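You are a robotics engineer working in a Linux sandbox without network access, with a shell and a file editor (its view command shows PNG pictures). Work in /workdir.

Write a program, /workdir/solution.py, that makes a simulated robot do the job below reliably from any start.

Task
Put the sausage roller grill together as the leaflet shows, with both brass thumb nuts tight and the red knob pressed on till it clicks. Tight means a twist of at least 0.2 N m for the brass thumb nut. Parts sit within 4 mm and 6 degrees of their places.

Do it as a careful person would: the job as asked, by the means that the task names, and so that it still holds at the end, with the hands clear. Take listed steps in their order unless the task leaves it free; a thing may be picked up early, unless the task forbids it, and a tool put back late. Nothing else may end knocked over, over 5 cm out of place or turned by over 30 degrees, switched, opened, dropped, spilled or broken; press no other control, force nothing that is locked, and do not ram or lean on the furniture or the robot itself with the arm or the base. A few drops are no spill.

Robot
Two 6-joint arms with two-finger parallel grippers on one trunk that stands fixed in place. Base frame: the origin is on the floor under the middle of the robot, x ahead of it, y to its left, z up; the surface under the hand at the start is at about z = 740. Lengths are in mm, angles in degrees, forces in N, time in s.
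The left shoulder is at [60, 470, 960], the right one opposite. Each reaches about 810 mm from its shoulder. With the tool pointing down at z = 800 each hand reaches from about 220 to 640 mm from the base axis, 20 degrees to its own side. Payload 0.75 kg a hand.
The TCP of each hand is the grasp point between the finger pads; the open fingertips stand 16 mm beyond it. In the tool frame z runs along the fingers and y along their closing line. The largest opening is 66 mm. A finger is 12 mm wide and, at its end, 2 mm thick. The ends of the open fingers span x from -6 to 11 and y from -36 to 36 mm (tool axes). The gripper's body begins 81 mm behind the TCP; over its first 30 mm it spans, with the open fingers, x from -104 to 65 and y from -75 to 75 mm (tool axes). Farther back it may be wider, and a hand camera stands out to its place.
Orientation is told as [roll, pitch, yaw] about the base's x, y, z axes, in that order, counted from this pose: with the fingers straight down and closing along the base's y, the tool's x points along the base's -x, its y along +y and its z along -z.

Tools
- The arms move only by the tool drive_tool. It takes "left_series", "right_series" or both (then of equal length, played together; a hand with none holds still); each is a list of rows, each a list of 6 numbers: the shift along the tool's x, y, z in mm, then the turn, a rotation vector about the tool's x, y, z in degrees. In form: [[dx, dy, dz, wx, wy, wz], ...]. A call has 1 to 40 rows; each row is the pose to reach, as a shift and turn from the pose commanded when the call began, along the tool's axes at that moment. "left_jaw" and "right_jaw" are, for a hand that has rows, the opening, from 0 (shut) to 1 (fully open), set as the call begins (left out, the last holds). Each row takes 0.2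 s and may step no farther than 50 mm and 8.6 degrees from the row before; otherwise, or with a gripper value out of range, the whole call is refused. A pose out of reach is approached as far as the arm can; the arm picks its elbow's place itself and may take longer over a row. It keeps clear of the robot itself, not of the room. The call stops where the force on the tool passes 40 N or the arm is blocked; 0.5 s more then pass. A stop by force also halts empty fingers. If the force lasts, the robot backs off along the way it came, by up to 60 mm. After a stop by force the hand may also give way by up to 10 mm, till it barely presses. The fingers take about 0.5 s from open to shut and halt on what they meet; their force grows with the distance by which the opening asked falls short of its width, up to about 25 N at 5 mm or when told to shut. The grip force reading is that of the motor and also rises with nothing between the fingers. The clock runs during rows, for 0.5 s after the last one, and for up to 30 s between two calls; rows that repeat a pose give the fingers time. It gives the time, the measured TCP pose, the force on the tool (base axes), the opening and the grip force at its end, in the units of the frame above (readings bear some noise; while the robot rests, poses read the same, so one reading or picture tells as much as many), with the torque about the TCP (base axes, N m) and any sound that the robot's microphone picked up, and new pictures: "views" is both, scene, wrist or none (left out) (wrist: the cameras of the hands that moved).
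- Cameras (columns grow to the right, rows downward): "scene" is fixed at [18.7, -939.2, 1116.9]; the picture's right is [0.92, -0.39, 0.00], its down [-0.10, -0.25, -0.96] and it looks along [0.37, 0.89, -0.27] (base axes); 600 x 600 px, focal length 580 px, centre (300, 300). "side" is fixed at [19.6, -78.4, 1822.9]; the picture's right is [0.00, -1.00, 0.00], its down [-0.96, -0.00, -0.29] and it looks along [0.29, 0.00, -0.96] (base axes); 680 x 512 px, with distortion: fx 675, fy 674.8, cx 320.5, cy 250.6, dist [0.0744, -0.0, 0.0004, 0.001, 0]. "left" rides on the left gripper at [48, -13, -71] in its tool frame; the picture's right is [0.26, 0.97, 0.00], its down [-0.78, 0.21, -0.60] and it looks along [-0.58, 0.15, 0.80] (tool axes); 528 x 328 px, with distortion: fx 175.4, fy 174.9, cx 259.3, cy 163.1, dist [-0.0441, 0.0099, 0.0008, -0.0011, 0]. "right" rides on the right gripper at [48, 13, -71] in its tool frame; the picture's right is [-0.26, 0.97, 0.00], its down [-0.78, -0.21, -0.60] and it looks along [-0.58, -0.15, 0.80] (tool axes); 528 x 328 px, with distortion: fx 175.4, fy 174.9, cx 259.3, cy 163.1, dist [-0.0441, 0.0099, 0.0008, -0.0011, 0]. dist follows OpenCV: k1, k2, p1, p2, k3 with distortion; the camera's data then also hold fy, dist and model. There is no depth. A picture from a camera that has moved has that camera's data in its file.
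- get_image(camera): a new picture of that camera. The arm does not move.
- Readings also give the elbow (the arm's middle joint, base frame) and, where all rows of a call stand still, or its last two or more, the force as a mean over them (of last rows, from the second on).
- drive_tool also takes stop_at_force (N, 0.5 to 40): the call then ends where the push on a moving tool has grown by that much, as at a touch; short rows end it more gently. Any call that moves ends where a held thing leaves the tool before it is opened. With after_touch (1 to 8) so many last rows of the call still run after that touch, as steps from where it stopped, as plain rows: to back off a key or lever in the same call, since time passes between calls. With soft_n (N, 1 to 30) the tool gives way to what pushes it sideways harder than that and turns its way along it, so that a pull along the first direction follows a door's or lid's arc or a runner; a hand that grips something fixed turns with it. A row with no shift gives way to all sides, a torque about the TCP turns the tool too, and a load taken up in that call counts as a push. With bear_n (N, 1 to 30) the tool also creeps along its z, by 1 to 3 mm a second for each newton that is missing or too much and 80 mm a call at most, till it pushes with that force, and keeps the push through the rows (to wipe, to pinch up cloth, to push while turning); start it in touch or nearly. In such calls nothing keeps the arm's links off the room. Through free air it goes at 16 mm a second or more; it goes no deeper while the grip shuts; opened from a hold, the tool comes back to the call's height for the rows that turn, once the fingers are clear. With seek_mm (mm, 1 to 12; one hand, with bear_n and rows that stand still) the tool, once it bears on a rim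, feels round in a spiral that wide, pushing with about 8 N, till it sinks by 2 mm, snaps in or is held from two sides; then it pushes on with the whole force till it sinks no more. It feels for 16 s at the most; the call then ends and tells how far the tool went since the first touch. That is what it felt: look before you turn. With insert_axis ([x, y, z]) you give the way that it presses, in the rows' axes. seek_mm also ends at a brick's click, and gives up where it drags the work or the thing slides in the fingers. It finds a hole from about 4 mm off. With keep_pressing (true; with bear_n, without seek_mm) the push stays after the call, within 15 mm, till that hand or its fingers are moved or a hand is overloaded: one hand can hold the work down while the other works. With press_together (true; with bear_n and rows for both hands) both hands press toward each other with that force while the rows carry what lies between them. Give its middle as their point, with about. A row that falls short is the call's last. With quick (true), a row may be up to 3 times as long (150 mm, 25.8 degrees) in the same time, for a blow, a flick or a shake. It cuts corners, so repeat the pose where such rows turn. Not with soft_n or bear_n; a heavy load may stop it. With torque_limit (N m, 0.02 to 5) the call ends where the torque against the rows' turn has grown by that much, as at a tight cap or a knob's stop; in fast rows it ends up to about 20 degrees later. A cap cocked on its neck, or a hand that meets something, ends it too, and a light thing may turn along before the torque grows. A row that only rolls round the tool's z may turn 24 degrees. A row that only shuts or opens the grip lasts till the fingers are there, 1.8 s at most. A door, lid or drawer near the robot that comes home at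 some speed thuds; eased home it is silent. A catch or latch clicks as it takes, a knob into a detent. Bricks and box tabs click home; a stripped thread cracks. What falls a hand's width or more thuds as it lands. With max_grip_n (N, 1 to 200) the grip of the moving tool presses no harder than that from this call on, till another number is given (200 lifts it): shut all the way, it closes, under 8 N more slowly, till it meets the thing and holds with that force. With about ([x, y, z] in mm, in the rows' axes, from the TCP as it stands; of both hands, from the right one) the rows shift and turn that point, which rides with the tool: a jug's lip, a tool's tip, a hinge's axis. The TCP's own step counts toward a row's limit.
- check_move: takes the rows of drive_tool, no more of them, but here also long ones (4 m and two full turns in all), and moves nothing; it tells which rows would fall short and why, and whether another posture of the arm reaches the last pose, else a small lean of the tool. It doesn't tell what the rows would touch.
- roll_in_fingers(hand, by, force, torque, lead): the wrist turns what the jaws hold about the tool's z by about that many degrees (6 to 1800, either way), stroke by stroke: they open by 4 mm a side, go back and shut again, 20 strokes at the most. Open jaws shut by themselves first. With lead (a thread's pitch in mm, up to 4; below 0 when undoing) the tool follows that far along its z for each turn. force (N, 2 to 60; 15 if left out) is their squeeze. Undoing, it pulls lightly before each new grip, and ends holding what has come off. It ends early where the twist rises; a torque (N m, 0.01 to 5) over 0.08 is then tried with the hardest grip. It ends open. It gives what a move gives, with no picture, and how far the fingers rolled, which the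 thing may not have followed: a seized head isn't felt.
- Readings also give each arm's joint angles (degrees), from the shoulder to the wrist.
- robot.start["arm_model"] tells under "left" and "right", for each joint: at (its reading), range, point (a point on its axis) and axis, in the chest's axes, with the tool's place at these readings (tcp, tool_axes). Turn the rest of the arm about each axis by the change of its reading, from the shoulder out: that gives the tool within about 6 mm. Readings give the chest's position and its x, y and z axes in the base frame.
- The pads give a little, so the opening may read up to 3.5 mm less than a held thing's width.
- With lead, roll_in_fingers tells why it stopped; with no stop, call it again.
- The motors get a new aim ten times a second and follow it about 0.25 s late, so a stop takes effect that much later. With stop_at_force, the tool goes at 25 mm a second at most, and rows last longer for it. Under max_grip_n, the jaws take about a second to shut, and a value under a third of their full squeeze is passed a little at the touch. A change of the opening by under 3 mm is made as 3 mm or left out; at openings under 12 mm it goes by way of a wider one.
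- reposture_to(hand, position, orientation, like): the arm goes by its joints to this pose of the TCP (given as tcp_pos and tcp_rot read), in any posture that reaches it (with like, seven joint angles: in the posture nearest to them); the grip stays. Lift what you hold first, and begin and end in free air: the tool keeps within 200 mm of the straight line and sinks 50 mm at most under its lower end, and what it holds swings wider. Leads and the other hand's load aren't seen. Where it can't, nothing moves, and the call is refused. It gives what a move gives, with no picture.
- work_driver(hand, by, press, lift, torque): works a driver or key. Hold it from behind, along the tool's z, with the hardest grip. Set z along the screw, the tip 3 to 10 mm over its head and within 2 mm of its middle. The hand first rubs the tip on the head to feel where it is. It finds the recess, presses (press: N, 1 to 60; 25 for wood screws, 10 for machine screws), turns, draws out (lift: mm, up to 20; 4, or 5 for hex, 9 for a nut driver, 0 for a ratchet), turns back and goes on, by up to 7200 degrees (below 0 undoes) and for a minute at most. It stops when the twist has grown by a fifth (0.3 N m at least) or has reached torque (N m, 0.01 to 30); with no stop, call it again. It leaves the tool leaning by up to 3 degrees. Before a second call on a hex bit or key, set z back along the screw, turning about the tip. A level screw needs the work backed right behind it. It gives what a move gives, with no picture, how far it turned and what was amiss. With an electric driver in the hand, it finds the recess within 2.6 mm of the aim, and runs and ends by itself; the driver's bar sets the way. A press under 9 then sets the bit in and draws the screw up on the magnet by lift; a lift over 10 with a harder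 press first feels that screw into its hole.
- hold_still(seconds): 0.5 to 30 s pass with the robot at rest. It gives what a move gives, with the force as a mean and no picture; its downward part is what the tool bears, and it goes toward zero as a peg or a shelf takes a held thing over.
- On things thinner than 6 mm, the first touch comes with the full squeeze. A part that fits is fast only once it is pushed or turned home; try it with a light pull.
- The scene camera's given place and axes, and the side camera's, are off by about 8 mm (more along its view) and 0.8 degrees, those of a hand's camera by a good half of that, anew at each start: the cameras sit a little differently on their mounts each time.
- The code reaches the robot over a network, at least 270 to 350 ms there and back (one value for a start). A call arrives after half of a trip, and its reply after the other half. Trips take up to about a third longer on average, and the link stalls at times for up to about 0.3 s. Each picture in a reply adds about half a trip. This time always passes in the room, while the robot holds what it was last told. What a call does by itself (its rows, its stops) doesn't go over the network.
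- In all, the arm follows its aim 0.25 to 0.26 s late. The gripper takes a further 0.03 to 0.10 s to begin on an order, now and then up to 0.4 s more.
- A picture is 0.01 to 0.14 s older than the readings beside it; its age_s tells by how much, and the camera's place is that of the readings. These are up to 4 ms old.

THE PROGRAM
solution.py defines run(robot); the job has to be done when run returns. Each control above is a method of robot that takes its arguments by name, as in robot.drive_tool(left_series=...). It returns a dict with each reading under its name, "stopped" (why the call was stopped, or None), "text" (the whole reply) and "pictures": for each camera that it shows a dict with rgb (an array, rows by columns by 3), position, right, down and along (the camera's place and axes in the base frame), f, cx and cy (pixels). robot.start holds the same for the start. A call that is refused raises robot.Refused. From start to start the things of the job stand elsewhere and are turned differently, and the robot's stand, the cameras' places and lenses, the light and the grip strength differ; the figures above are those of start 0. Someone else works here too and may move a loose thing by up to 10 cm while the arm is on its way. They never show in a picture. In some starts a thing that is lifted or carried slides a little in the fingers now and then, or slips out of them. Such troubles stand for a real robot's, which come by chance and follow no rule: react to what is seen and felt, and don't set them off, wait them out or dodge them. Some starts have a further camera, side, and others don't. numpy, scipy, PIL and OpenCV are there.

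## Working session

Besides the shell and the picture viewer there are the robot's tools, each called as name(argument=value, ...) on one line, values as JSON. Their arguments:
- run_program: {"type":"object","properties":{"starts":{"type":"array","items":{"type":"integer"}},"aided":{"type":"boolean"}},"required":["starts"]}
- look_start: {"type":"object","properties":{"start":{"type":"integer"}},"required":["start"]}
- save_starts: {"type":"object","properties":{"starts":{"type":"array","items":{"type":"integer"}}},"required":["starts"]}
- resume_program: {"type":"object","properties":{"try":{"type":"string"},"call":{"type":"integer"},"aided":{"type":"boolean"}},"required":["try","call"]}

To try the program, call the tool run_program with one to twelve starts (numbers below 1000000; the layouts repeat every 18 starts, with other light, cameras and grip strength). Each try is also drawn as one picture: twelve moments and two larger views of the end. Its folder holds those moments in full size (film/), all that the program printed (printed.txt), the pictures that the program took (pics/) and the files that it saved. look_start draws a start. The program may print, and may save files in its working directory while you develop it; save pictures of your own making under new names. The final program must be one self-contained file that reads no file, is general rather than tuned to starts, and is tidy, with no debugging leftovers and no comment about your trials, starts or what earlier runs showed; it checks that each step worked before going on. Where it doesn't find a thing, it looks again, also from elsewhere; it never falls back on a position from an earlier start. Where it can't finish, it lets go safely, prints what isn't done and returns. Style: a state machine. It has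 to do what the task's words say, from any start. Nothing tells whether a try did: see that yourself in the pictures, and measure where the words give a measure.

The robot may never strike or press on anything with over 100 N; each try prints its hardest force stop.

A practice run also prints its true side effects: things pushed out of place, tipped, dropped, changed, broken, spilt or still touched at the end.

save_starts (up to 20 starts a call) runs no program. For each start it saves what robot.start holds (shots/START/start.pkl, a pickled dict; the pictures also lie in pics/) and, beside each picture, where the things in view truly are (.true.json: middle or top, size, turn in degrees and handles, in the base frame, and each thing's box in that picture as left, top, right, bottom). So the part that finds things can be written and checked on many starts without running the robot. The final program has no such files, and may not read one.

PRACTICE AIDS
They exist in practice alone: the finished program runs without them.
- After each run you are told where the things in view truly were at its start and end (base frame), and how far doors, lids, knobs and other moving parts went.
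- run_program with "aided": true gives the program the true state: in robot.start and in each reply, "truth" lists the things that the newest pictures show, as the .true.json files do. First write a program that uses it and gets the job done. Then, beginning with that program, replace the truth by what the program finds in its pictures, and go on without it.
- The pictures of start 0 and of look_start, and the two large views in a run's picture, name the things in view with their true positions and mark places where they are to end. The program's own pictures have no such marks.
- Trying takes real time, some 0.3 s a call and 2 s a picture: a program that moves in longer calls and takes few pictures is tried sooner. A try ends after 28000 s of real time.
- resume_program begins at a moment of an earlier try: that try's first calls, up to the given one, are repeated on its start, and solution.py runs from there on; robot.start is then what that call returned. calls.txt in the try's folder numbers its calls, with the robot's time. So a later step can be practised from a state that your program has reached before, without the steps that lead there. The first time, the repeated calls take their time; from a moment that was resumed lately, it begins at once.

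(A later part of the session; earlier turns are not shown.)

View /workdir/tmp/a.png

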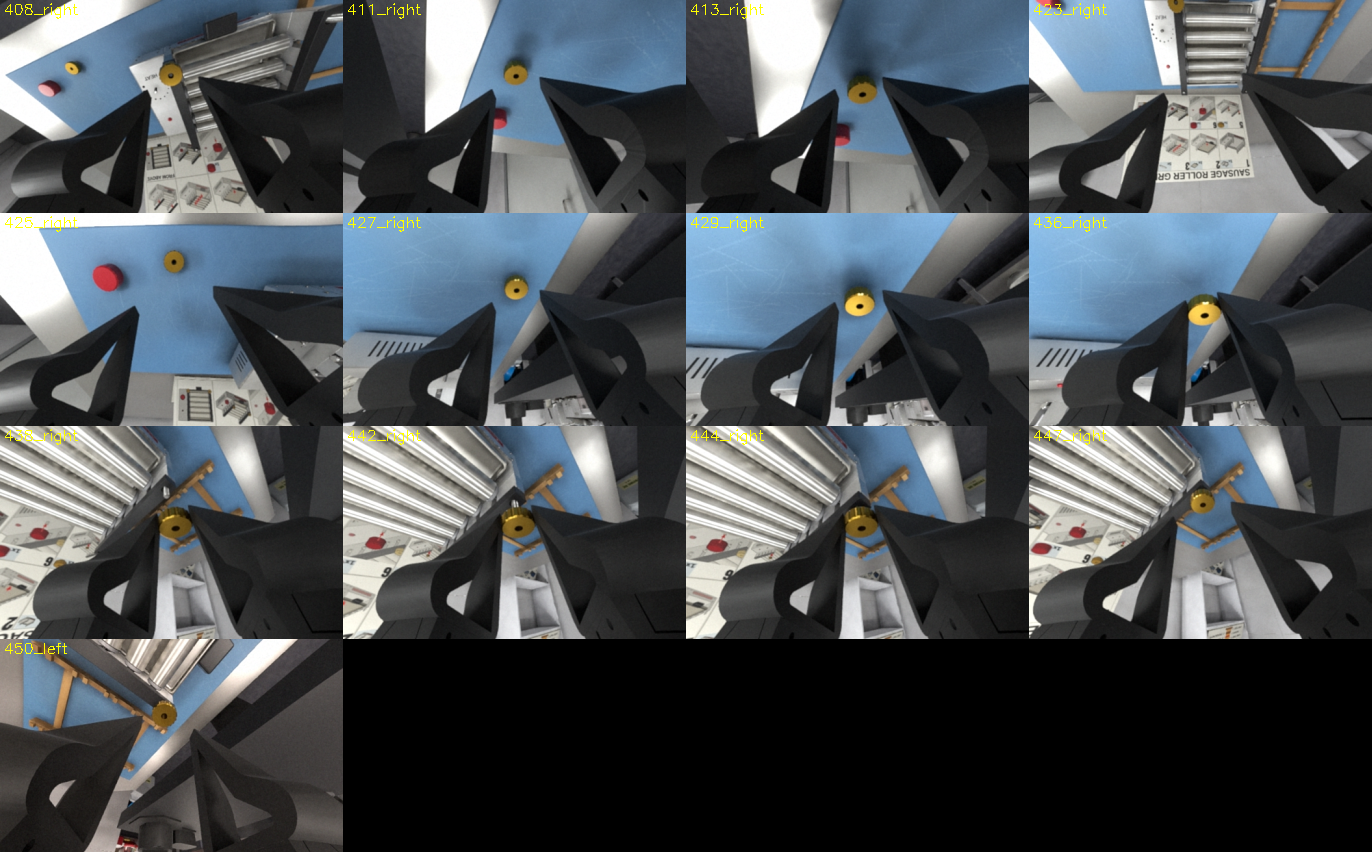

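run_program(starts=[40020,40021,40022,40023,40024,40025,40026,40027,40028,40029,40030,40031])

```text
start 40020: the program ran to its end; ended at 1129 s after 532 calls; force stops 0; side effects: none; picture: runs/050_start40020/film.png
truly, at the start (base frame, mm): roller grill body middle [468.0, -72.0, 818.0], turned -90.0 degrees; grease pan middle [498.0, -295.0, 762.0], turned -90.0 degrees; steel roller middle [345.0, 215.0, 774.0], turned -90.0 degrees; steel roller middle [403.0, 215.0, 774.0], turned -90.0 degrees; steel roller middle [461.0, 215.0, 774.0], turned -90.0 degrees; steel roller middle [519.0, 215.0, 774.0], turned -90.0 degrees; steel roller middle [577.0, 215.0, 774.0], turned -90.0 degrees; black keeper bar middle [500.0, -412.0, 757.0], turned -90.0 degrees; black keeper bar middle [500.0, -462.0, 757.0], turned -90.0 degrees; brass thumb nut middle [322.0, -138.0, 760.0], turned -174.0 degrees; brass thumb nut middle [341.0, -343.0, 760.0], turned -19.0 degrees; red heat knob middle [345.0, -438.0, 763.0], turned 130.0 degrees; blue prep board middle [460.0, -60.0, 746.0], turned -90.0 degrees; roller cradle middle [460.0, 215.0, 764.0], turned -90.0 degrees
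truly, at the end (base frame, mm): roller grill body middle [468.0, -71.0, 818.0], turned -90.0 degrees; grease pan middle [455.0, -37.0, 808.0], turned -90.0 degrees; steel roller middle [436.0, -38.0, 836.0], turned -90.0 degrees; steel roller middle [468.0, -40.0, 836.0], turned -90.0 degrees; steel roller middle [501.0, -39.0, 836.0], turned 90.0 degrees; steel roller middle [534.0, -39.0, 836.0], turned -90.0 degrees; steel roller middle [403.0, -40.0, 836.0], turned -90.0 degrees; black keeper bar middle [467.0, -124.0, 865.0], turned -90.0 degrees; black keeper bar middle [469.0, 45.0, 865.0], turned -90.0 degrees; brass thumb nut middle [378.0, -124.0, 879.0], turned -104.0 degrees; brass thumb nut middle [378.0, 46.0, 879.0], turned 64.0 degrees; red heat knob middle [423.0, -166.0, 826.0], turned -141.0 degrees; roller cradle middle [459.0, 215.0, 764.0], turned -90.0 degrees
Trouble in fetch: the pan has been moved
Done: the pan
Done: roller 1
Done: roller 2
Done: roller 3
Done: roller 4
Done: roller 5
Done: bar 1
Done: bar 2
Done: nut 1
Done: nut 2
Done: the knob
The grill is put together.

start 40021: the program ran to its end; ended at 1195 s after 510 calls; force stops 0; side effects: none; picture: runs/050_start40021/film.png
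truly, at the start (base frame, mm): roller grill body middle [520.0, -61.0, 818.0], turned -90.0 degrees; grease pan middle [548.0, -295.0, 762.0], turned -90.0 degrees; steel roller middle [395.0, 215.0, 774.0], turned -90.0 degrees; steel roller middle [453.0, 215.0, 774.0], turned -90.0 degrees; steel roller middle [511.0, 215.0, 774.0], turned -90.0 degrees; steel roller middle [569.0, 215.0, 774.0], turned -90.0 degrees; steel roller middle [627.0, 215.0, 774.0], turned -90.0 degrees; black keeper bar middle [550.0, -412.0, 757.0], turned -90.0 degrees; black keeper bar middle [560.0, -458.0, 757.0], turned -100.0 degrees; brass thumb nut middle [384.0, -515.0, 754.0], turned -1.0 degrees; brass thumb nut middle [400.0, -335.0, 760.0], turned -63.0 degrees; red heat knob middle [412.0, -413.0, 763.0], turned 171.0 degrees; roller cradle middle [510.0, 215.0, 764.0], turned -90.0 degrees; blue prep board middle [510.0, -60.0, 746.0], turned -90.0 degrees
truly, at the end (base frame, mm): roller grill body middle [520.0, -61.0, 818.0], turned -90.0 degrees; grease pan middle [507.0, -27.0, 808.0], turned -90.0 degrees; steel roller middle [487.0, -29.0, 836.0], turned 90.0 degrees; steel roller middle [520.0, -29.0, 836.0], turned -90.0 degrees; steel roller middle [552.0, -28.0, 836.0], turned -90.0 degrees; steel roller middle [586.0, -28.0, 836.0], turned -90.0 degrees; steel roller middle [453.0, -27.0, 836.0], turned -90.0 degrees; black keeper bar middle [519.0, -113.0, 865.0], turned -89.0 degrees; black keeper bar middle [521.0, 57.0, 865.0], turned 90.0 degrees; brass thumb nut middle [430.0, 57.0, 879.0], turned 167.0 degrees; brass thumb nut middle [430.0, -113.0, 879.0], turned -127.0 degrees; red heat knob middle [475.0, -155.0, 826.0], turned -96.0 degrees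; roller cradle middle [510.0, 216.0, 764.0], turned -90.0 degrees
Done: the pan
Done: roller 1
Done: roller 2
Done: roller 3
Done: roller 4
Done: roller 5
Done: bar 1
Done: bar 2
Trouble in fit: stopped in row 5 (right hand): the held thing left the tool; the commanded pose is now the measured one
Done: nut 1
Done: nut 2
Done: the knob
The grill is put together.

start 40022: the program ran to its end; ended at 1349 s after 584 calls; force stops 0; side effects: none; picture: runs/050_start40022/film.png
truly, at the start (base frame, mm): roller grill body middle [468.0, -99.0, 818.0], turned -90.0 degrees; grease pan middle [497.0, -333.0, 762.0], turned -90.0 degrees; steel roller middle [341.0, 176.0, 774.0], turned -90.0 degrees; steel roller middle [399.0, 176.0, 774.0], turned -90.0 degrees; steel roller middle [457.0, 176.0, 774.0], turned -90.0 degrees; steel roller middle [515.0, 177.0, 774.0], turned -90.0 degrees; steel roller middle [573.0, 177.0, 774.0], turned -90.0 degrees; black keeper bar middle [500.0, -450.0, 757.0], turned -90.0 degrees; black keeper bar middle [500.0, -500.0, 757.0], turned -90.0 degrees; brass thumb nut middle [305.0, -124.0, 760.0], turned -12.0 degrees; brass thumb nut middle [349.0, -380.0, 760.0], turned 51.0 degrees; red heat knob middle [325.0, -507.0, 763.0], turned 36.0 degrees; roller cradle middle [457.0, 176.0, 764.0], turned -90.0 degrees; blue prep board middle [458.0, -99.0, 746.0], turned -90.0 degrees
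truly, at the end (base frame, mm): roller grill body middle [468.0, -99.0, 818.0], turned -90.0 degrees; grease pan middle [455.0, -66.0, 808.0], turned -90.0 degrees; steel roller middle [436.0, -68.0, 836.0], turned -90.0 degrees; steel roller middle [468.0, -65.0, 836.0], turned -90.0 degrees; steel roller middle [500.0, -68.0, 836.0], turned -90.0 degrees; steel roller middle [535.0, -66.0, 836.0], turned -90.0 degrees; steel roller middle [403.0, -68.0, 836.0], turned -90.0 degrees; black keeper bar middle [468.0, -152.0, 865.0], turned -90.0 degrees; black keeper bar middle [468.0, 19.0, 865.0], turned -90.0 degrees; brass thumb nut middle [378.0, -152.0, 879.0], turned -30.0 degrees; brass thumb nut middle [377.0, 18.0, 879.0], turned -2.0 degrees; red heat knob middle [424.0, -194.0, 826.0], turned 147.0 degrees; roller cradle middle [455.0, 177.0, 764.0], turned -90.0 degrees
Trouble in fetch: the pan has been moved
Done: the pan
Done: roller 1
Done: roller 2
Trouble in fit: stopped in row 4 (left hand): the held thing left the tool; the commanded pose is now the measured one
Done: roller 3
Done: roller 4
Done: roller 5
Done: bar 1
Trouble in fit: the bar is caught on something
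Done: bar 2
Done: nut 1
Done: nut 2
Done: the knob
The grill is put together.

start 40023: the program ran to its end; ended at 1156 s after 517 calls; force stops 0; side effects: none; picture: runs/050_start40023/film.png
truly, at the start (base frame, mm): roller grill body middle [520.0, -11.0, 818.0], turned -90.0 degrees; grease pan middle [548.0, -245.0, 762.0], turned -90.0 degrees; steel roller middle [395.0, 265.0, 774.0], turned -90.0 degrees; steel roller middle [453.0, 265.0, 774.0], turned -90.0 degrees; steel roller middle [511.0, 265.0, 774.0], turned -90.0 degrees; steel roller middle [569.0, 265.0, 774.0], turned -90.0 degrees; steel roller middle [627.0, 265.0, 774.0], turned -90.0 degrees; black keeper bar middle [550.0, -362.0, 757.0], turned -90.0 degrees; black keeper bar middle [550.0, -412.0, 757.0], turned -90.0 degrees; brass thumb nut middle [377.0, -103.0, 760.0], turned -84.0 degrees; brass thumb nut middle [374.0, -342.0, 760.0], turned -152.0 degrees; red heat knob middle [407.0, -406.0, 763.0], turned -86.0 degrees; roller cradle middle [510.0, 265.0, 764.0], turned -90.0 degrees; blue prep board middle [510.0, -10.0, 746.0], turned -90.0 degrees
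truly, at the end (base frame, mm): roller grill body middle [520.0, -10.0, 818.0], turned -90.0 degrees; grease pan middle [507.0, 23.0, 808.0], turned -90.0 degrees; steel roller middle [488.0, 23.0, 836.0], turned -90.0 degrees; steel roller middle [520.0, 22.0, 836.0], turned -90.0 degrees; steel roller middle [553.0, 22.0, 836.0], turned -90.0 degrees; steel roller middle [586.0, 21.0, 836.0], turned -90.0 degrees; steel roller middle [453.0, 23.0, 836.0], turned -90.0 degrees; black keeper bar middle [521.0, -62.0, 865.0], turned -90.0 degrees; black keeper bar middle [521.0, 106.0, 865.0], turned 90.0 degrees; brass thumb nut middle [430.0, -63.0, 879.0], turned -46.0 degrees; brass thumb nut middle [430.0, 107.0, 879.0], turned -52.0 degrees; red heat knob middle [475.0, -105.0, 826.0], turned -6.0 degrees; roller cradle middle [507.0, 265.0, 764.0], turned -90.0 degrees
Done: the pan
Done: roller 1
Done: roller 2
Done: roller 3
Done: roller 4
Done: roller 5
Done: bar 1
Done: bar 2
Done: nut 1
Done: nut 2
Done: the knob
The grill is put together.

start 40024: the program ran to its end; ended at 1928 s after 919 calls; force stops 0; side effects: none; picture: runs/050_start40024/film.png
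truly, at the start (base frame, mm): roller grill body middle [533.0, -95.0, 818.0], turned 80.0 degrees; grease pan middle [549.0, -346.0, 762.0], turned -90.0 degrees; steel roller middle [392.0, 163.0, 774.0], turned -90.0 degrees; steel roller middle [450.0, 163.0, 774.0], turned -90.0 degrees; steel roller middle [508.0, 164.0, 774.0], turned -90.0 degrees; steel roller middle [566.0, 164.0, 774.0], turned -90.0 degrees; steel roller middle [624.0, 165.0, 774.0], turned -90.0 degrees; black keeper bar middle [552.0, -463.0, 757.0], turned -90.0 degrees; black keeper bar middle [553.0, -513.0, 757.0], turned -90.0 degrees; brass thumb nut middle [381.0, 9.0, 760.0], turned 5.0 degrees; brass thumb nut middle [405.0, -506.0, 760.0], turned -64.0 degrees; red heat knob middle [390.0, -377.0, 763.0], turned 43.0 degrees; roller cradle middle [507.0, 164.0, 764.0], turned -90.0 degrees; blue prep board middle [509.0, -111.0, 746.0], turned -90.0 degrees
truly, at the end (base frame, mm): roller grill body middle [534.0, -95.0, 818.0], turned 80.0 degrees; grease pan middle [541.0, -128.0, 808.0], turned 80.0 degrees; steel roller middle [495.0, -123.0, 836.0], turned 80.0 degrees; steel roller middle [529.0, -126.0, 836.0], turned -100.0 degrees; steel roller middle [561.0, -132.0, 836.0], turned -100.0 degrees; steel roller middle [593.0, -138.0, 836.0], turned -100.0 degrees; steel roller middle [463.0, -115.0, 836.0], turned 80.0 degrees; black keeper bar middle [542.0, -44.0, 865.0], turned -100.0 degrees; black keeper bar middle [513.0, -210.0, 865.0], turned -100.0 degrees; brass thumb nut middle [631.0, -59.0, 879.0], turned -78.0 degrees; brass thumb nut middle [602.0, -226.0, 879.0], turned -132.0 degrees; red heat knob middle [594.0, -10.0, 826.0], turned 53.0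 degrees; roller cradle middle [506.0, 164.0, 764.0], turned -90.0 degrees
Done: the pan
Done: roller 1
Done: roller 2
Done: roller 3
Done: roller 4
Done: roller 5
Done: bar 1
Done: bar 2
Done: nut 1
Done: nut 2
Done: the knob
The grill is put together.

start 40025: the program ran to its end; ended at 1440 s after 690 calls; force stops 0; side effects: none; picture: runs/050_start40025/film.png
truly, at the start (base frame, mm): roller grill body middle [438.0, -54.0, 818.0], turned 26.0 degrees; grease pan middle [498.0, -295.0, 762.0], turned -90.0 degrees; steel roller middle [345.0, 215.0, 774.0], turned -90.0 degrees; steel roller middle [403.0, 215.0, 774.0], turned -90.0 degrees; steel roller middle [461.0, 215.0, 774.0], turned -90.0 degrees; steel roller middle [519.0, 215.0, 774.0], turned -90.0 degrees; steel roller middle [577.0, 215.0, 774.0], turned -90.0 degrees; black keeper bar middle [500.0, -412.0, 757.0], turned -90.0 degrees; black keeper bar middle [491.0, -463.0, 757.0], turned -90.0 degrees; brass thumb nut middle [320.0, -235.0, 760.0], turned -142.0 degrees; brass thumb nut middle [342.0, -320.0, 760.0], turned -90.0 degrees; red heat knob middle [345.0, -395.0, 763.0], turned -90.0 degrees; roller cradle middle [460.0, 215.0, 764.0], turned -90.0 degrees; blue prep board middle [460.0, -60.0, 746.0], turned -90.0 degrees
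truly, at the end (base frame, mm): roller grill body middle [438.0, -55.0, 818.0], turned 25.0 degrees; grease pan middle [416.0, -80.0, 808.0], turned 25.0 degrees; steel roller middle [395.0, -39.0, 836.0], turned 25.0 degrees; steel roller middle [381.0, -8.0, 836.0], turned 25.0 degrees; steel roller middle [409.0, -68.0, 836.0], turned -155.0 degrees; steel roller middle [422.0, -98.0, 836.0], turned -155.0 degrees; steel roller middle [436.0, -129.0, 836.0], turned 25.0 degrees; black keeper bar middle [485.0, -33.0, 865.0], turned -155.0 degrees; black keeper bar middle [333.0, -105.0, 865.0], turned 25.0 degrees; brass thumb nut middle [524.0, -113.0, 879.0], turned 162.0 degrees; brass thumb nut middle [371.0, -186.0, 879.0], turned -113.0 degrees; red heat knob middle [543.0, -55.0, 826.0], turned 5.0 degrees; roller cradle middle [461.0, 215.0, 764.0], turned -90.0 degrees
Done: the pan
Done: roller 1
Done: roller 2
Done: roller 3
Done: roller 4
Done: roller 5
Done: bar 1
Done: bar 2
Trouble in fetch: the nut has been moved
Done: nut 1
Done: nut 2
Trouble in fit: the knob lies too badly in the fingers
Done: the knob
The grill is put together.

start 40026: the program ran to its end; ended at 1032 s after 467 calls; force stops 0; side effects: none; picture: runs/050_start40026/film.png
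truly, at the start (base frame, mm): roller grill body middle [413.0, -61.0, 818.0], turned -89.0 degrees; grease pan middle [445.0, -295.0, 762.0], turned -89.0 degrees; steel roller middle [284.0, 213.0, 774.0], turned -89.0 degrees; steel roller middle [342.0, 213.0, 774.0], turned -89.0 degrees; steel roller middle [400.0, 214.0, 774.0], turned -89.0 degrees; steel roller middle [458.0, 215.0, 774.0], turned -89.0 degrees; steel roller middle [516.0, 216.0, 774.0], turned -89.0 degrees; black keeper bar middle [432.0, -400.0, 757.0], turned 88.0 degrees; black keeper bar middle [450.0, -462.0, 757.0], turned -89.0 degrees; brass thumb nut middle [269.0, -178.0, 760.0], turned -132.0 degrees; brass thumb nut middle [289.0, -322.0, 760.0], turned -89.0 degrees; red heat knob middle [294.0, -397.0, 763.0], turned -89.0 degrees; roller cradle middle [399.0, 214.0, 764.0], turned -89.0 degrees; blue prep board middle [403.0, -61.0, 746.0], turned -89.0 degrees
truly, at the end (base frame, mm): roller grill body middle [414.0, -61.0, 818.0], turned -89.0 degrees; grease pan middle [399.0, -28.0, 808.0], turned -90.0 degrees; steel roller middle [380.0, -28.0, 836.0], turned -89.0 degrees; steel roller middle [413.0, -28.0, 836.0], turned -89.0 degrees; steel roller middle [447.0, -29.0, 836.0], turned -89.0 degrees; steel roller middle [480.0, -29.0, 836.0], turned -89.0 degrees; steel roller middle [348.0, -28.0, 836.0], turned -89.0 degrees; black keeper bar middle [414.0, -113.0, 865.0], turned 91.0 degrees; black keeper bar middle [413.0, 58.0, 865.0], turned 91.0 degrees; brass thumb nut middle [324.0, -115.0, 879.0], turned -106.0 degrees; brass thumb nut middle [322.0, 55.0, 879.0], turned -152.0 degrees; red heat knob middle [370.0, -156.0, 826.0], turned -4.0 degrees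; roller cradle middle [400.0, 214.0, 764.0], turned -89.0 degrees
Done: the pan
Done: roller 1
Done: roller 2
Done: roller 3
Done: roller 4
Done: roller 5
Done: bar 1
Done: bar 2
Done: nut 1
Done: nut 2
Done: the knob
The grill is put together.

start 40027: the program ran to its end; ended at 1055 s after 468 calls; force stops 0; side effects: none; picture: runs/050_start40027/film.png
truly, at the start (base frame, mm): roller grill body middle [452.0, -92.0, 818.0], turned -91.0 degrees; grease pan middle [476.0, -327.0, 762.0], turned -91.0 degrees; steel roller middle [332.0, 186.0, 774.0], turned -91.0 degrees; steel roller middle [390.0, 185.0, 774.0], turned -91.0 degrees; steel roller middle [448.0, 183.0, 774.0], turned -91.0 degrees; steel roller middle [506.0, 182.0, 774.0], turned -91.0 degrees; steel roller middle [564.0, 181.0, 774.0], turned -91.0 degrees; black keeper bar middle [573.0, -451.0, 757.0], turned 84.0 degrees; black keeper bar middle [475.0, -494.0, 757.0], turned -91.0 degrees; brass thumb nut middle [299.0, -56.0, 760.0], turned 137.0 degrees; brass thumb nut middle [403.0, -443.0, 760.0], turned -102.0 degrees; red heat knob middle [333.0, -473.0, 763.0], turned -53.0 degrees; roller cradle middle [448.0, 183.0, 764.0], turned -91.0 degrees; blue prep board middle [442.0, -91.0, 746.0], turned -91.0 degrees
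truly, at the end (base frame, mm): roller grill body middle [452.0, -92.0, 818.0], turned -91.0 degrees; grease pan middle [440.0, -58.0, 808.0], turned -91.0 degrees; steel roller middle [421.0, -60.0, 836.0], turned -91.0 degrees; steel roller middle [454.0, -60.0, 836.0], turned -91.0 degrees; steel roller middle [486.0, -60.0, 836.0], turned -91.0 degrees; steel roller middle [520.0, -61.0, 836.0], turned -91.0 degrees; steel roller middle [388.0, -58.0, 836.0], turned -91.0 degrees; black keeper bar middle [452.0, -145.0, 865.0], turned 89.0 degrees; black keeper bar middle [455.0, 26.0, 865.0], turned 89.0 degrees; brass thumb nut middle [361.0, -143.0, 879.0], turned 149.0 degrees; brass thumb nut middle [365.0, 27.0, 879.0], turned -2.0 degrees; red heat knob middle [406.0, -186.0, 826.0], turned 46.0 degrees; roller cradle middle [446.0, 184.0, 764.0], turned -91.0 degrees
Done: the pan
Done: roller 1
Done: roller 2
Done: roller 3
Done: roller 4
Done: roller 5
Done: bar 1
Done: bar 2
Done: nut 1
Done: nut 2
Done: the knob
The grill is put together.

start 40028: the program ran to its end; ended at 1482 s after 670 calls; force stops 0; side effects: none; picture: runs/050_start40028/film.png
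truly, at the start (base frame, mm): roller grill body middle [478.0, -78.0, 818.0], turned 11.0 degrees; grease pan middle [498.0, -345.0, 762.0], turned -90.0 degrees; steel roller middle [345.0, 165.0, 774.0], turned -90.0 degrees; steel roller middle [403.0, 165.0, 774.0], turned -90.0 degrees; steel roller middle [461.0, 165.0, 774.0], turned -90.0 degrees; steel roller middle [519.0, 165.0, 774.0], turned -90.0 degrees; steel roller middle [577.0, 165.0, 774.0], turned -90.0 degrees; black keeper bar middle [500.0, -462.0, 757.0], turned -90.0 degrees; black keeper bar middle [500.0, -512.0, 757.0], turned -90.0 degrees; brass thumb nut middle [306.0, -284.0, 760.0], turned 27.0 degrees; brass thumb nut middle [342.0, -370.0, 760.0], turned -90.0 degrees; red heat knob middle [345.0, -445.0, 763.0], turned -90.0 degrees; roller cradle middle [460.0, 165.0, 764.0], turned -90.0 degrees; blue prep board middle [460.0, -110.0, 746.0], turned -90.0 degrees
truly, at the end (base frame, mm): roller grill body middle [477.0, -79.0, 818.0], turned 10.0 degrees; grease pan middle [448.0, -99.0, 808.0], turned 11.0 degrees; steel roller middle [450.0, -117.0, 836.0], turned 10.0 degrees; steel roller middle [438.0, -52.0, 836.0], turned 10.0 degrees; steel roller middle [435.0, -19.0, 836.0], turned 10.0 degrees; steel roller middle [445.0, -84.0, 836.0], turned 10.0 degrees; steel roller middle [456.0, -150.0, 836.0], turned 10.0 degrees; black keeper bar middle [529.0, -69.0, 865.0], turned 10.0 degrees; black keeper bar middle [362.0, -100.0, 865.0], turned 10.0 degrees; brass thumb nut middle [545.0, -158.0, 879.0], turned -60.0 degrees; brass thumb nut middle [378.0, -189.0, 879.0], turned -104.0 degrees; red heat knob middle [578.0, -107.0, 826.0], turned -144.0 degrees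; roller cradle middle [460.0, 165.0, 764.0], turned -90.0 degrees; blue prep board middle [460.0, -110.0, 746.0], turned -90.0 degrees
Done: the pan
Done: roller 1
Done: roller 2
Trouble in fetch: the roller has been moved
Done: roller 3
Trouble in fetch: the roller has been moved
Done: roller 4
Done: roller 5
Done: bar 1
Done: bar 2
Done: nut 1
Trouble in fetch: the nut has been moved
Done: nut 2
Done: the knob
The grill is put together.

start 40029: the program ran to its end; ended at 1419 s after 685 calls; force stops 1, the hardest at 40 N; side effects: none; picture: runs/050_start40029/film.png
truly, at the start (base frame, mm): roller grill body middle [470.0, -111.0, 818.0], turned -90.0 degrees; grease pan middle [498.0, -345.0, 762.0], turned -90.0 degrees; steel roller middle [345.0, 165.0, 774.0], turned -90.0 degrees; steel roller middle [403.0, 165.0, 774.0], turned -90.0 degrees; steel roller middle [461.0, 165.0, 774.0], turned -90.0 degrees; steel roller middle [519.0, 165.0, 774.0], turned -90.0 degrees; steel roller middle [577.0, 165.0, 774.0], turned -90.0 degrees; black keeper bar middle [500.0, -462.0, 757.0], turned -90.0 degrees; black keeper bar middle [500.0, -512.0, 757.0], turned -90.0 degrees; brass thumb nut middle [306.0, -206.0, 760.0], turned -54.0 degrees; brass thumb nut middle [339.0, -498.0, 760.0], turned -157.0 degrees; red heat knob middle [320.0, -426.0, 763.0], turned -163.0 degrees; roller cradle middle [460.0, 165.0, 764.0], turned -90.0 degrees; blue prep board middle [460.0, -110.0, 746.0], turned -90.0 degrees
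truly, at the end (base frame, mm): roller grill body middle [470.0, -110.0, 818.0], turned -90.0 degrees; grease pan middle [457.0, -77.0, 808.0], turned -90.0 degrees; steel roller middle [438.0, -77.0, 836.0], turned -90.0 degrees; steel roller middle [470.0, -76.0, 836.0], turned 90.0 degrees; steel roller middle [504.0, -76.0, 836.0], turned -90.0 degrees; steel roller middle [536.0, -78.0, 836.0], turned -90.0 degrees; steel roller middle [405.0, -78.0, 836.0], turned -90.0 degrees; black keeper bar middle [471.0, -162.0, 865.0], turned -91.0 degrees; black keeper bar middle [471.0, 8.0, 865.0], turned 90.0 degrees; brass thumb nut middle [380.0, -162.0, 879.0], turned -95.0 degrees; brass thumb nut middle [381.0, 8.0, 879.0], turned 108.0 degrees; red heat knob middle [425.0, -204.0, 826.0], turned -70.0 degrees; roller cradle middle [459.0, 165.0, 764.0], turned -90.0 degrees; blue prep board middle [460.0, -110.0, 746.0], turned -90.0 degrees
Done: the pan
Done: roller 1
Done: roller 2
Trouble in fit: stopped in row 1 (left hand): the force on the tool passed its limit at 40 N (the readings are from after the stop); the commanded pose is now the measured one
Trouble in fit: roller 3 is not in its place
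Done: roller 3
Done: roller 4
Done: roller 5
Done: bar 1
Done: bar 2
Done: nut 1
Trouble in fetch: stopped in row 3 (right hand): the held thing left the tool; the commanded pose is now the measured one
Trouble in recover: stopped in row 1 (right hand): the held thing left the tool; the commanded pose is now the measured one
Trouble in fit: stopped in row 5 (right hand): the held thing left the tool; the commanded pose is now the measured one
Done: nut 2
Done: the knob
The grill is put together.

start 40030: the program ran to its end; ended at 1397 s after 642 calls; force stops 0; side effects: none; picture: runs/050_start40030/film.png
truly, at the start (base frame, mm): roller grill body middle [534.0, -161.0, 818.0], turned -93.0 degrees; grease pan middle [548.0, -395.0, 762.0], turned -90.0 degrees; steel roller middle [395.0, 115.0, 774.0], turned -90.0 degrees; steel roller middle [453.0, 115.0, 774.0], turned -90.0 degrees; steel roller middle [511.0, 115.0, 774.0], turned -90.0 degrees; steel roller middle [569.0, 115.0, 774.0], turned -90.0 degrees; steel roller middle [627.0, 115.0, 774.0], turned -90.0 degrees; black keeper bar middle [550.0, -512.0, 757.0], turned -90.0 degrees; black keeper bar middle [550.0, -562.0, 757.0], turned -90.0 degrees; brass thumb nut middle [341.0, -169.0, 752.0], turned -151.0 degrees; brass thumb nut middle [376.0, -427.0, 760.0], turned -146.0 degrees; red heat knob middle [365.0, -501.0, 763.0], turned 44.0 degrees; roller cradle middle [510.0, 115.0, 764.0], turned -90.0 degrees; blue prep board middle [510.0, -160.0, 746.0], turned -90.0 degrees
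truly, at the end (base frame, mm): roller grill body middle [534.0, -161.0, 818.0], turned -93.0 degrees; grease pan middle [522.0, -128.0, 808.0], turned -94.0 degrees; steel roller middle [470.0, -124.0, 836.0], turned -93.0 degrees; steel roller middle [503.0, -127.0, 836.0], turned -93.0 degrees; steel roller middle [536.0, -127.0, 836.0], turned -93.0 degrees; steel roller middle [569.0, -131.0, 836.0], turned -93.0 degrees; steel roller middle [602.0, -131.0, 836.0], turned -93.0 degrees; black keeper bar middle [531.0, -213.0, 865.0], turned -93.0 degrees; black keeper bar middle [541.0, -43.0, 865.0], turned 87.0 degrees; brass thumb nut middle [441.0, -208.0, 879.0], turned -159.0 degrees; brass thumb nut middle [451.0, -38.0, 879.0], turned -57.0 degrees; red heat knob middle [484.0, -253.0, 826.0], turned 152.0 degrees; blue prep board middle [510.0, -160.0, 746.0], turned -90.0 degrees
Done: the pan
Done: roller 1
Done: roller 2
Done: roller 3
Done: roller 4
Done: roller 5
Done: bar 1
Done: bar 2
Done: nut 1
Done: nut 2
Done: the knob
The grill is put together.

start 40031: the program ran to its end; ended at 1168 s after 513 calls; force stops 0; side effects: none; picture: runs/050_start40031/film.png
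truly, at the start (base frame, mm): roller grill body middle [457.0, 62.0, 818.0], turned -91.0 degrees; grease pan middle [483.0, -173.0, 762.0], turned -91.0 degrees; steel roller middle [335.0, 339.0, 774.0], turned -91.0 degrees; steel roller middle [393.0, 339.0, 774.0], turned -91.0 degrees; steel roller middle [451.0, 338.0, 774.0], turned -91.0 degrees; steel roller middle [509.0, 337.0, 774.0], turned -91.0 degrees; steel roller middle [567.0, 336.0, 774.0], turned -91.0 degrees; black keeper bar middle [507.0, -289.0, 757.0], turned 91.0 degrees; black keeper bar middle [482.0, -340.0, 757.0], turned -91.0 degrees; brass thumb nut middle [311.0, -13.0, 760.0], turned -92.0 degrees; brass thumb nut middle [338.0, -283.0, 760.0], turned 130.0 degrees; red heat knob middle [335.0, -344.0, 763.0], turned -62.0 degrees; blue prep board middle [447.0, 63.0, 746.0], turned -91.0 degrees; roller cradle middle [451.0, 338.0, 764.0], turned -91.0 degrees
truly, at the end (base frame, mm): roller grill body middle [458.0, 62.0, 818.0], turned -91.0 degrees; grease pan middle [445.0, 95.0, 808.0], turned -91.0 degrees; steel roller middle [426.0, 95.0, 836.0], turned -91.0 degrees; steel roller middle [459.0, 96.0, 836.0], turned -91.0 degrees; steel roller middle [492.0, 94.0, 836.0], turned -91.0 degrees; steel roller middle [525.0, 94.0, 836.0], turned 89.0 degrees; steel roller middle [393.0, 94.0, 836.0], turned -91.0 degrees; black keeper bar middle [458.0, 8.0, 865.0], turned 89.0 degrees; black keeper bar middle [460.0, 179.0, 865.0], turned 90.0 degrees; brass thumb nut middle [367.0, 10.0, 879.0], turned -153.0 degrees; brass thumb nut middle [369.0, 180.0, 879.0], turned 33.0 degrees; red heat knob middle [412.0, -32.0, 826.0], turned -61.0 degrees; roller cradle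 middle [451.0, 338.0, 764.0], turned -91.0 degrees
Done: the pan
Done: roller 1
Done: roller 2
Done: roller 3
Done: roller 4
Done: roller 5
Done: bar 1
Done: bar 2
Done: nut 1
Done: nut 2
Done: the knob
The grill is put together.
```

```bash
cd /workdir; cmp solution.py tmp/sol_049.py && cmp solution.py runs/050_start40031/solution.py && echo same; grep -n "^import\|^from\|open(" solution.py; grep -n -i "start [0-9]\|trial run\|debug\|todo" solution.py; grep -c "Trouble" runs/049_*/printed.txt runs/050_*/printed.txt | grep -v ":0" ; grep -l "left the tool\|no longer in the fingers" runs/049_*/printed.txt runs/050_*/printed.txt
```

```text
same
6:import collections
7:import functools
8:import itertools
9:import operator
10:import re
12:import cv2
13:import numpy as np
14:from scipy.spatial import ConvexHull
15:from scipy.spatial.transform import Rotation
runs/049_start40010/printed.txt:1
runs/049_start40013/printed.txt:2
runs/049_start40016/printed.txt:2
runs/049_start40017/printed.txt:1
runs/049_start40019/printed.txt:1
runs/050_start40020/printed.txt:1
runs/050_start40021/printed.txt:1
runs/050_start40022/printed.txt:3
runs/050_start40025/printed.txt:2
runs/050_start40028/printed.txt:3
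runs/050_start40029/printed.txt:5
runs/049_start40010/printed.txt
runs/049_start40013/printed.txt
runs/050_start40021/printed.txt
runs/050_start40022/printed.txt
runs/050_start40029/printed.txt
```

View /workdir/runs/050_start40029/film.png

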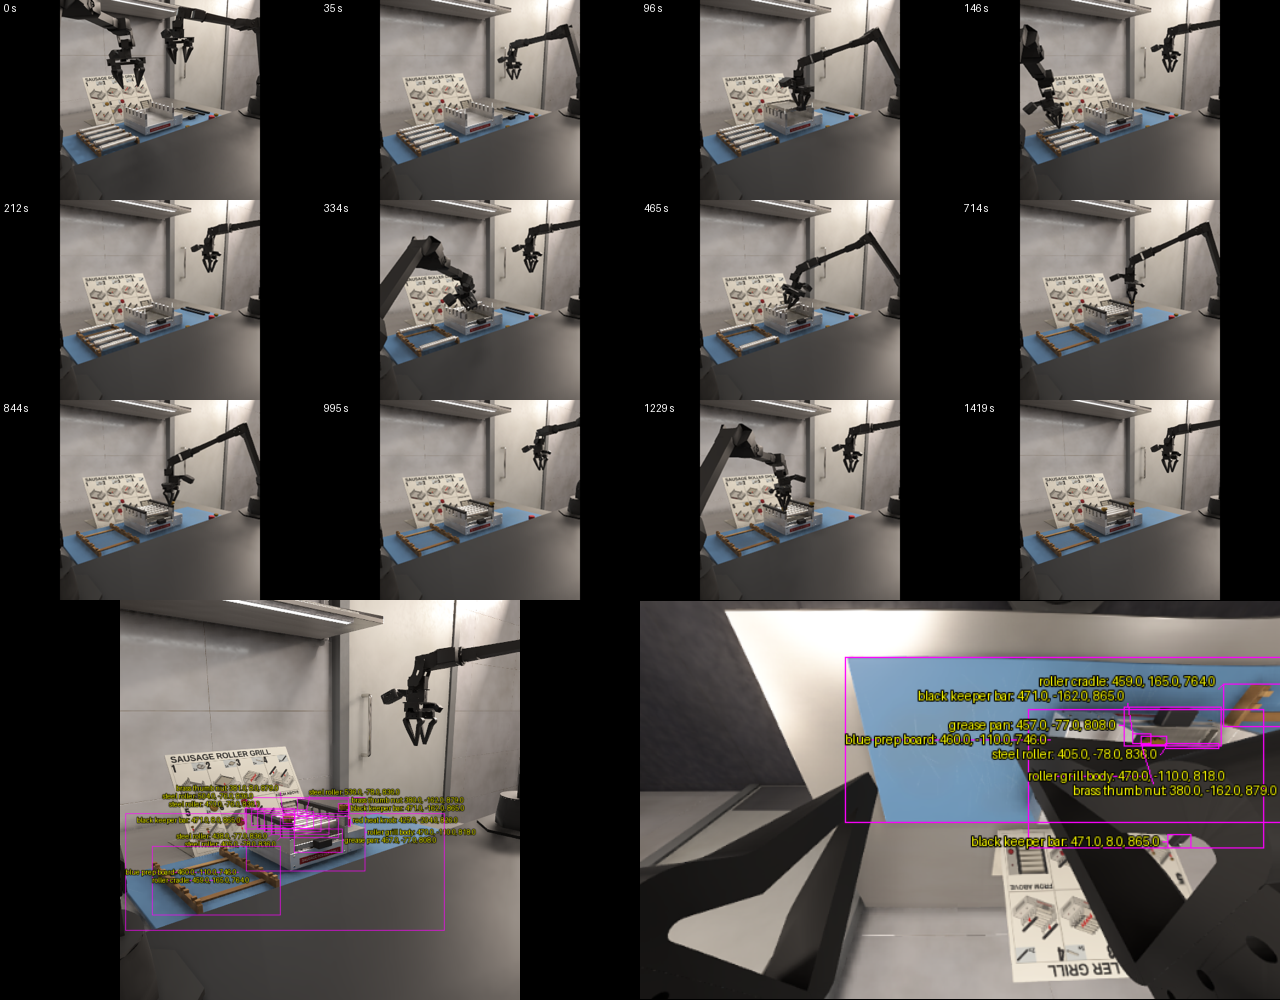

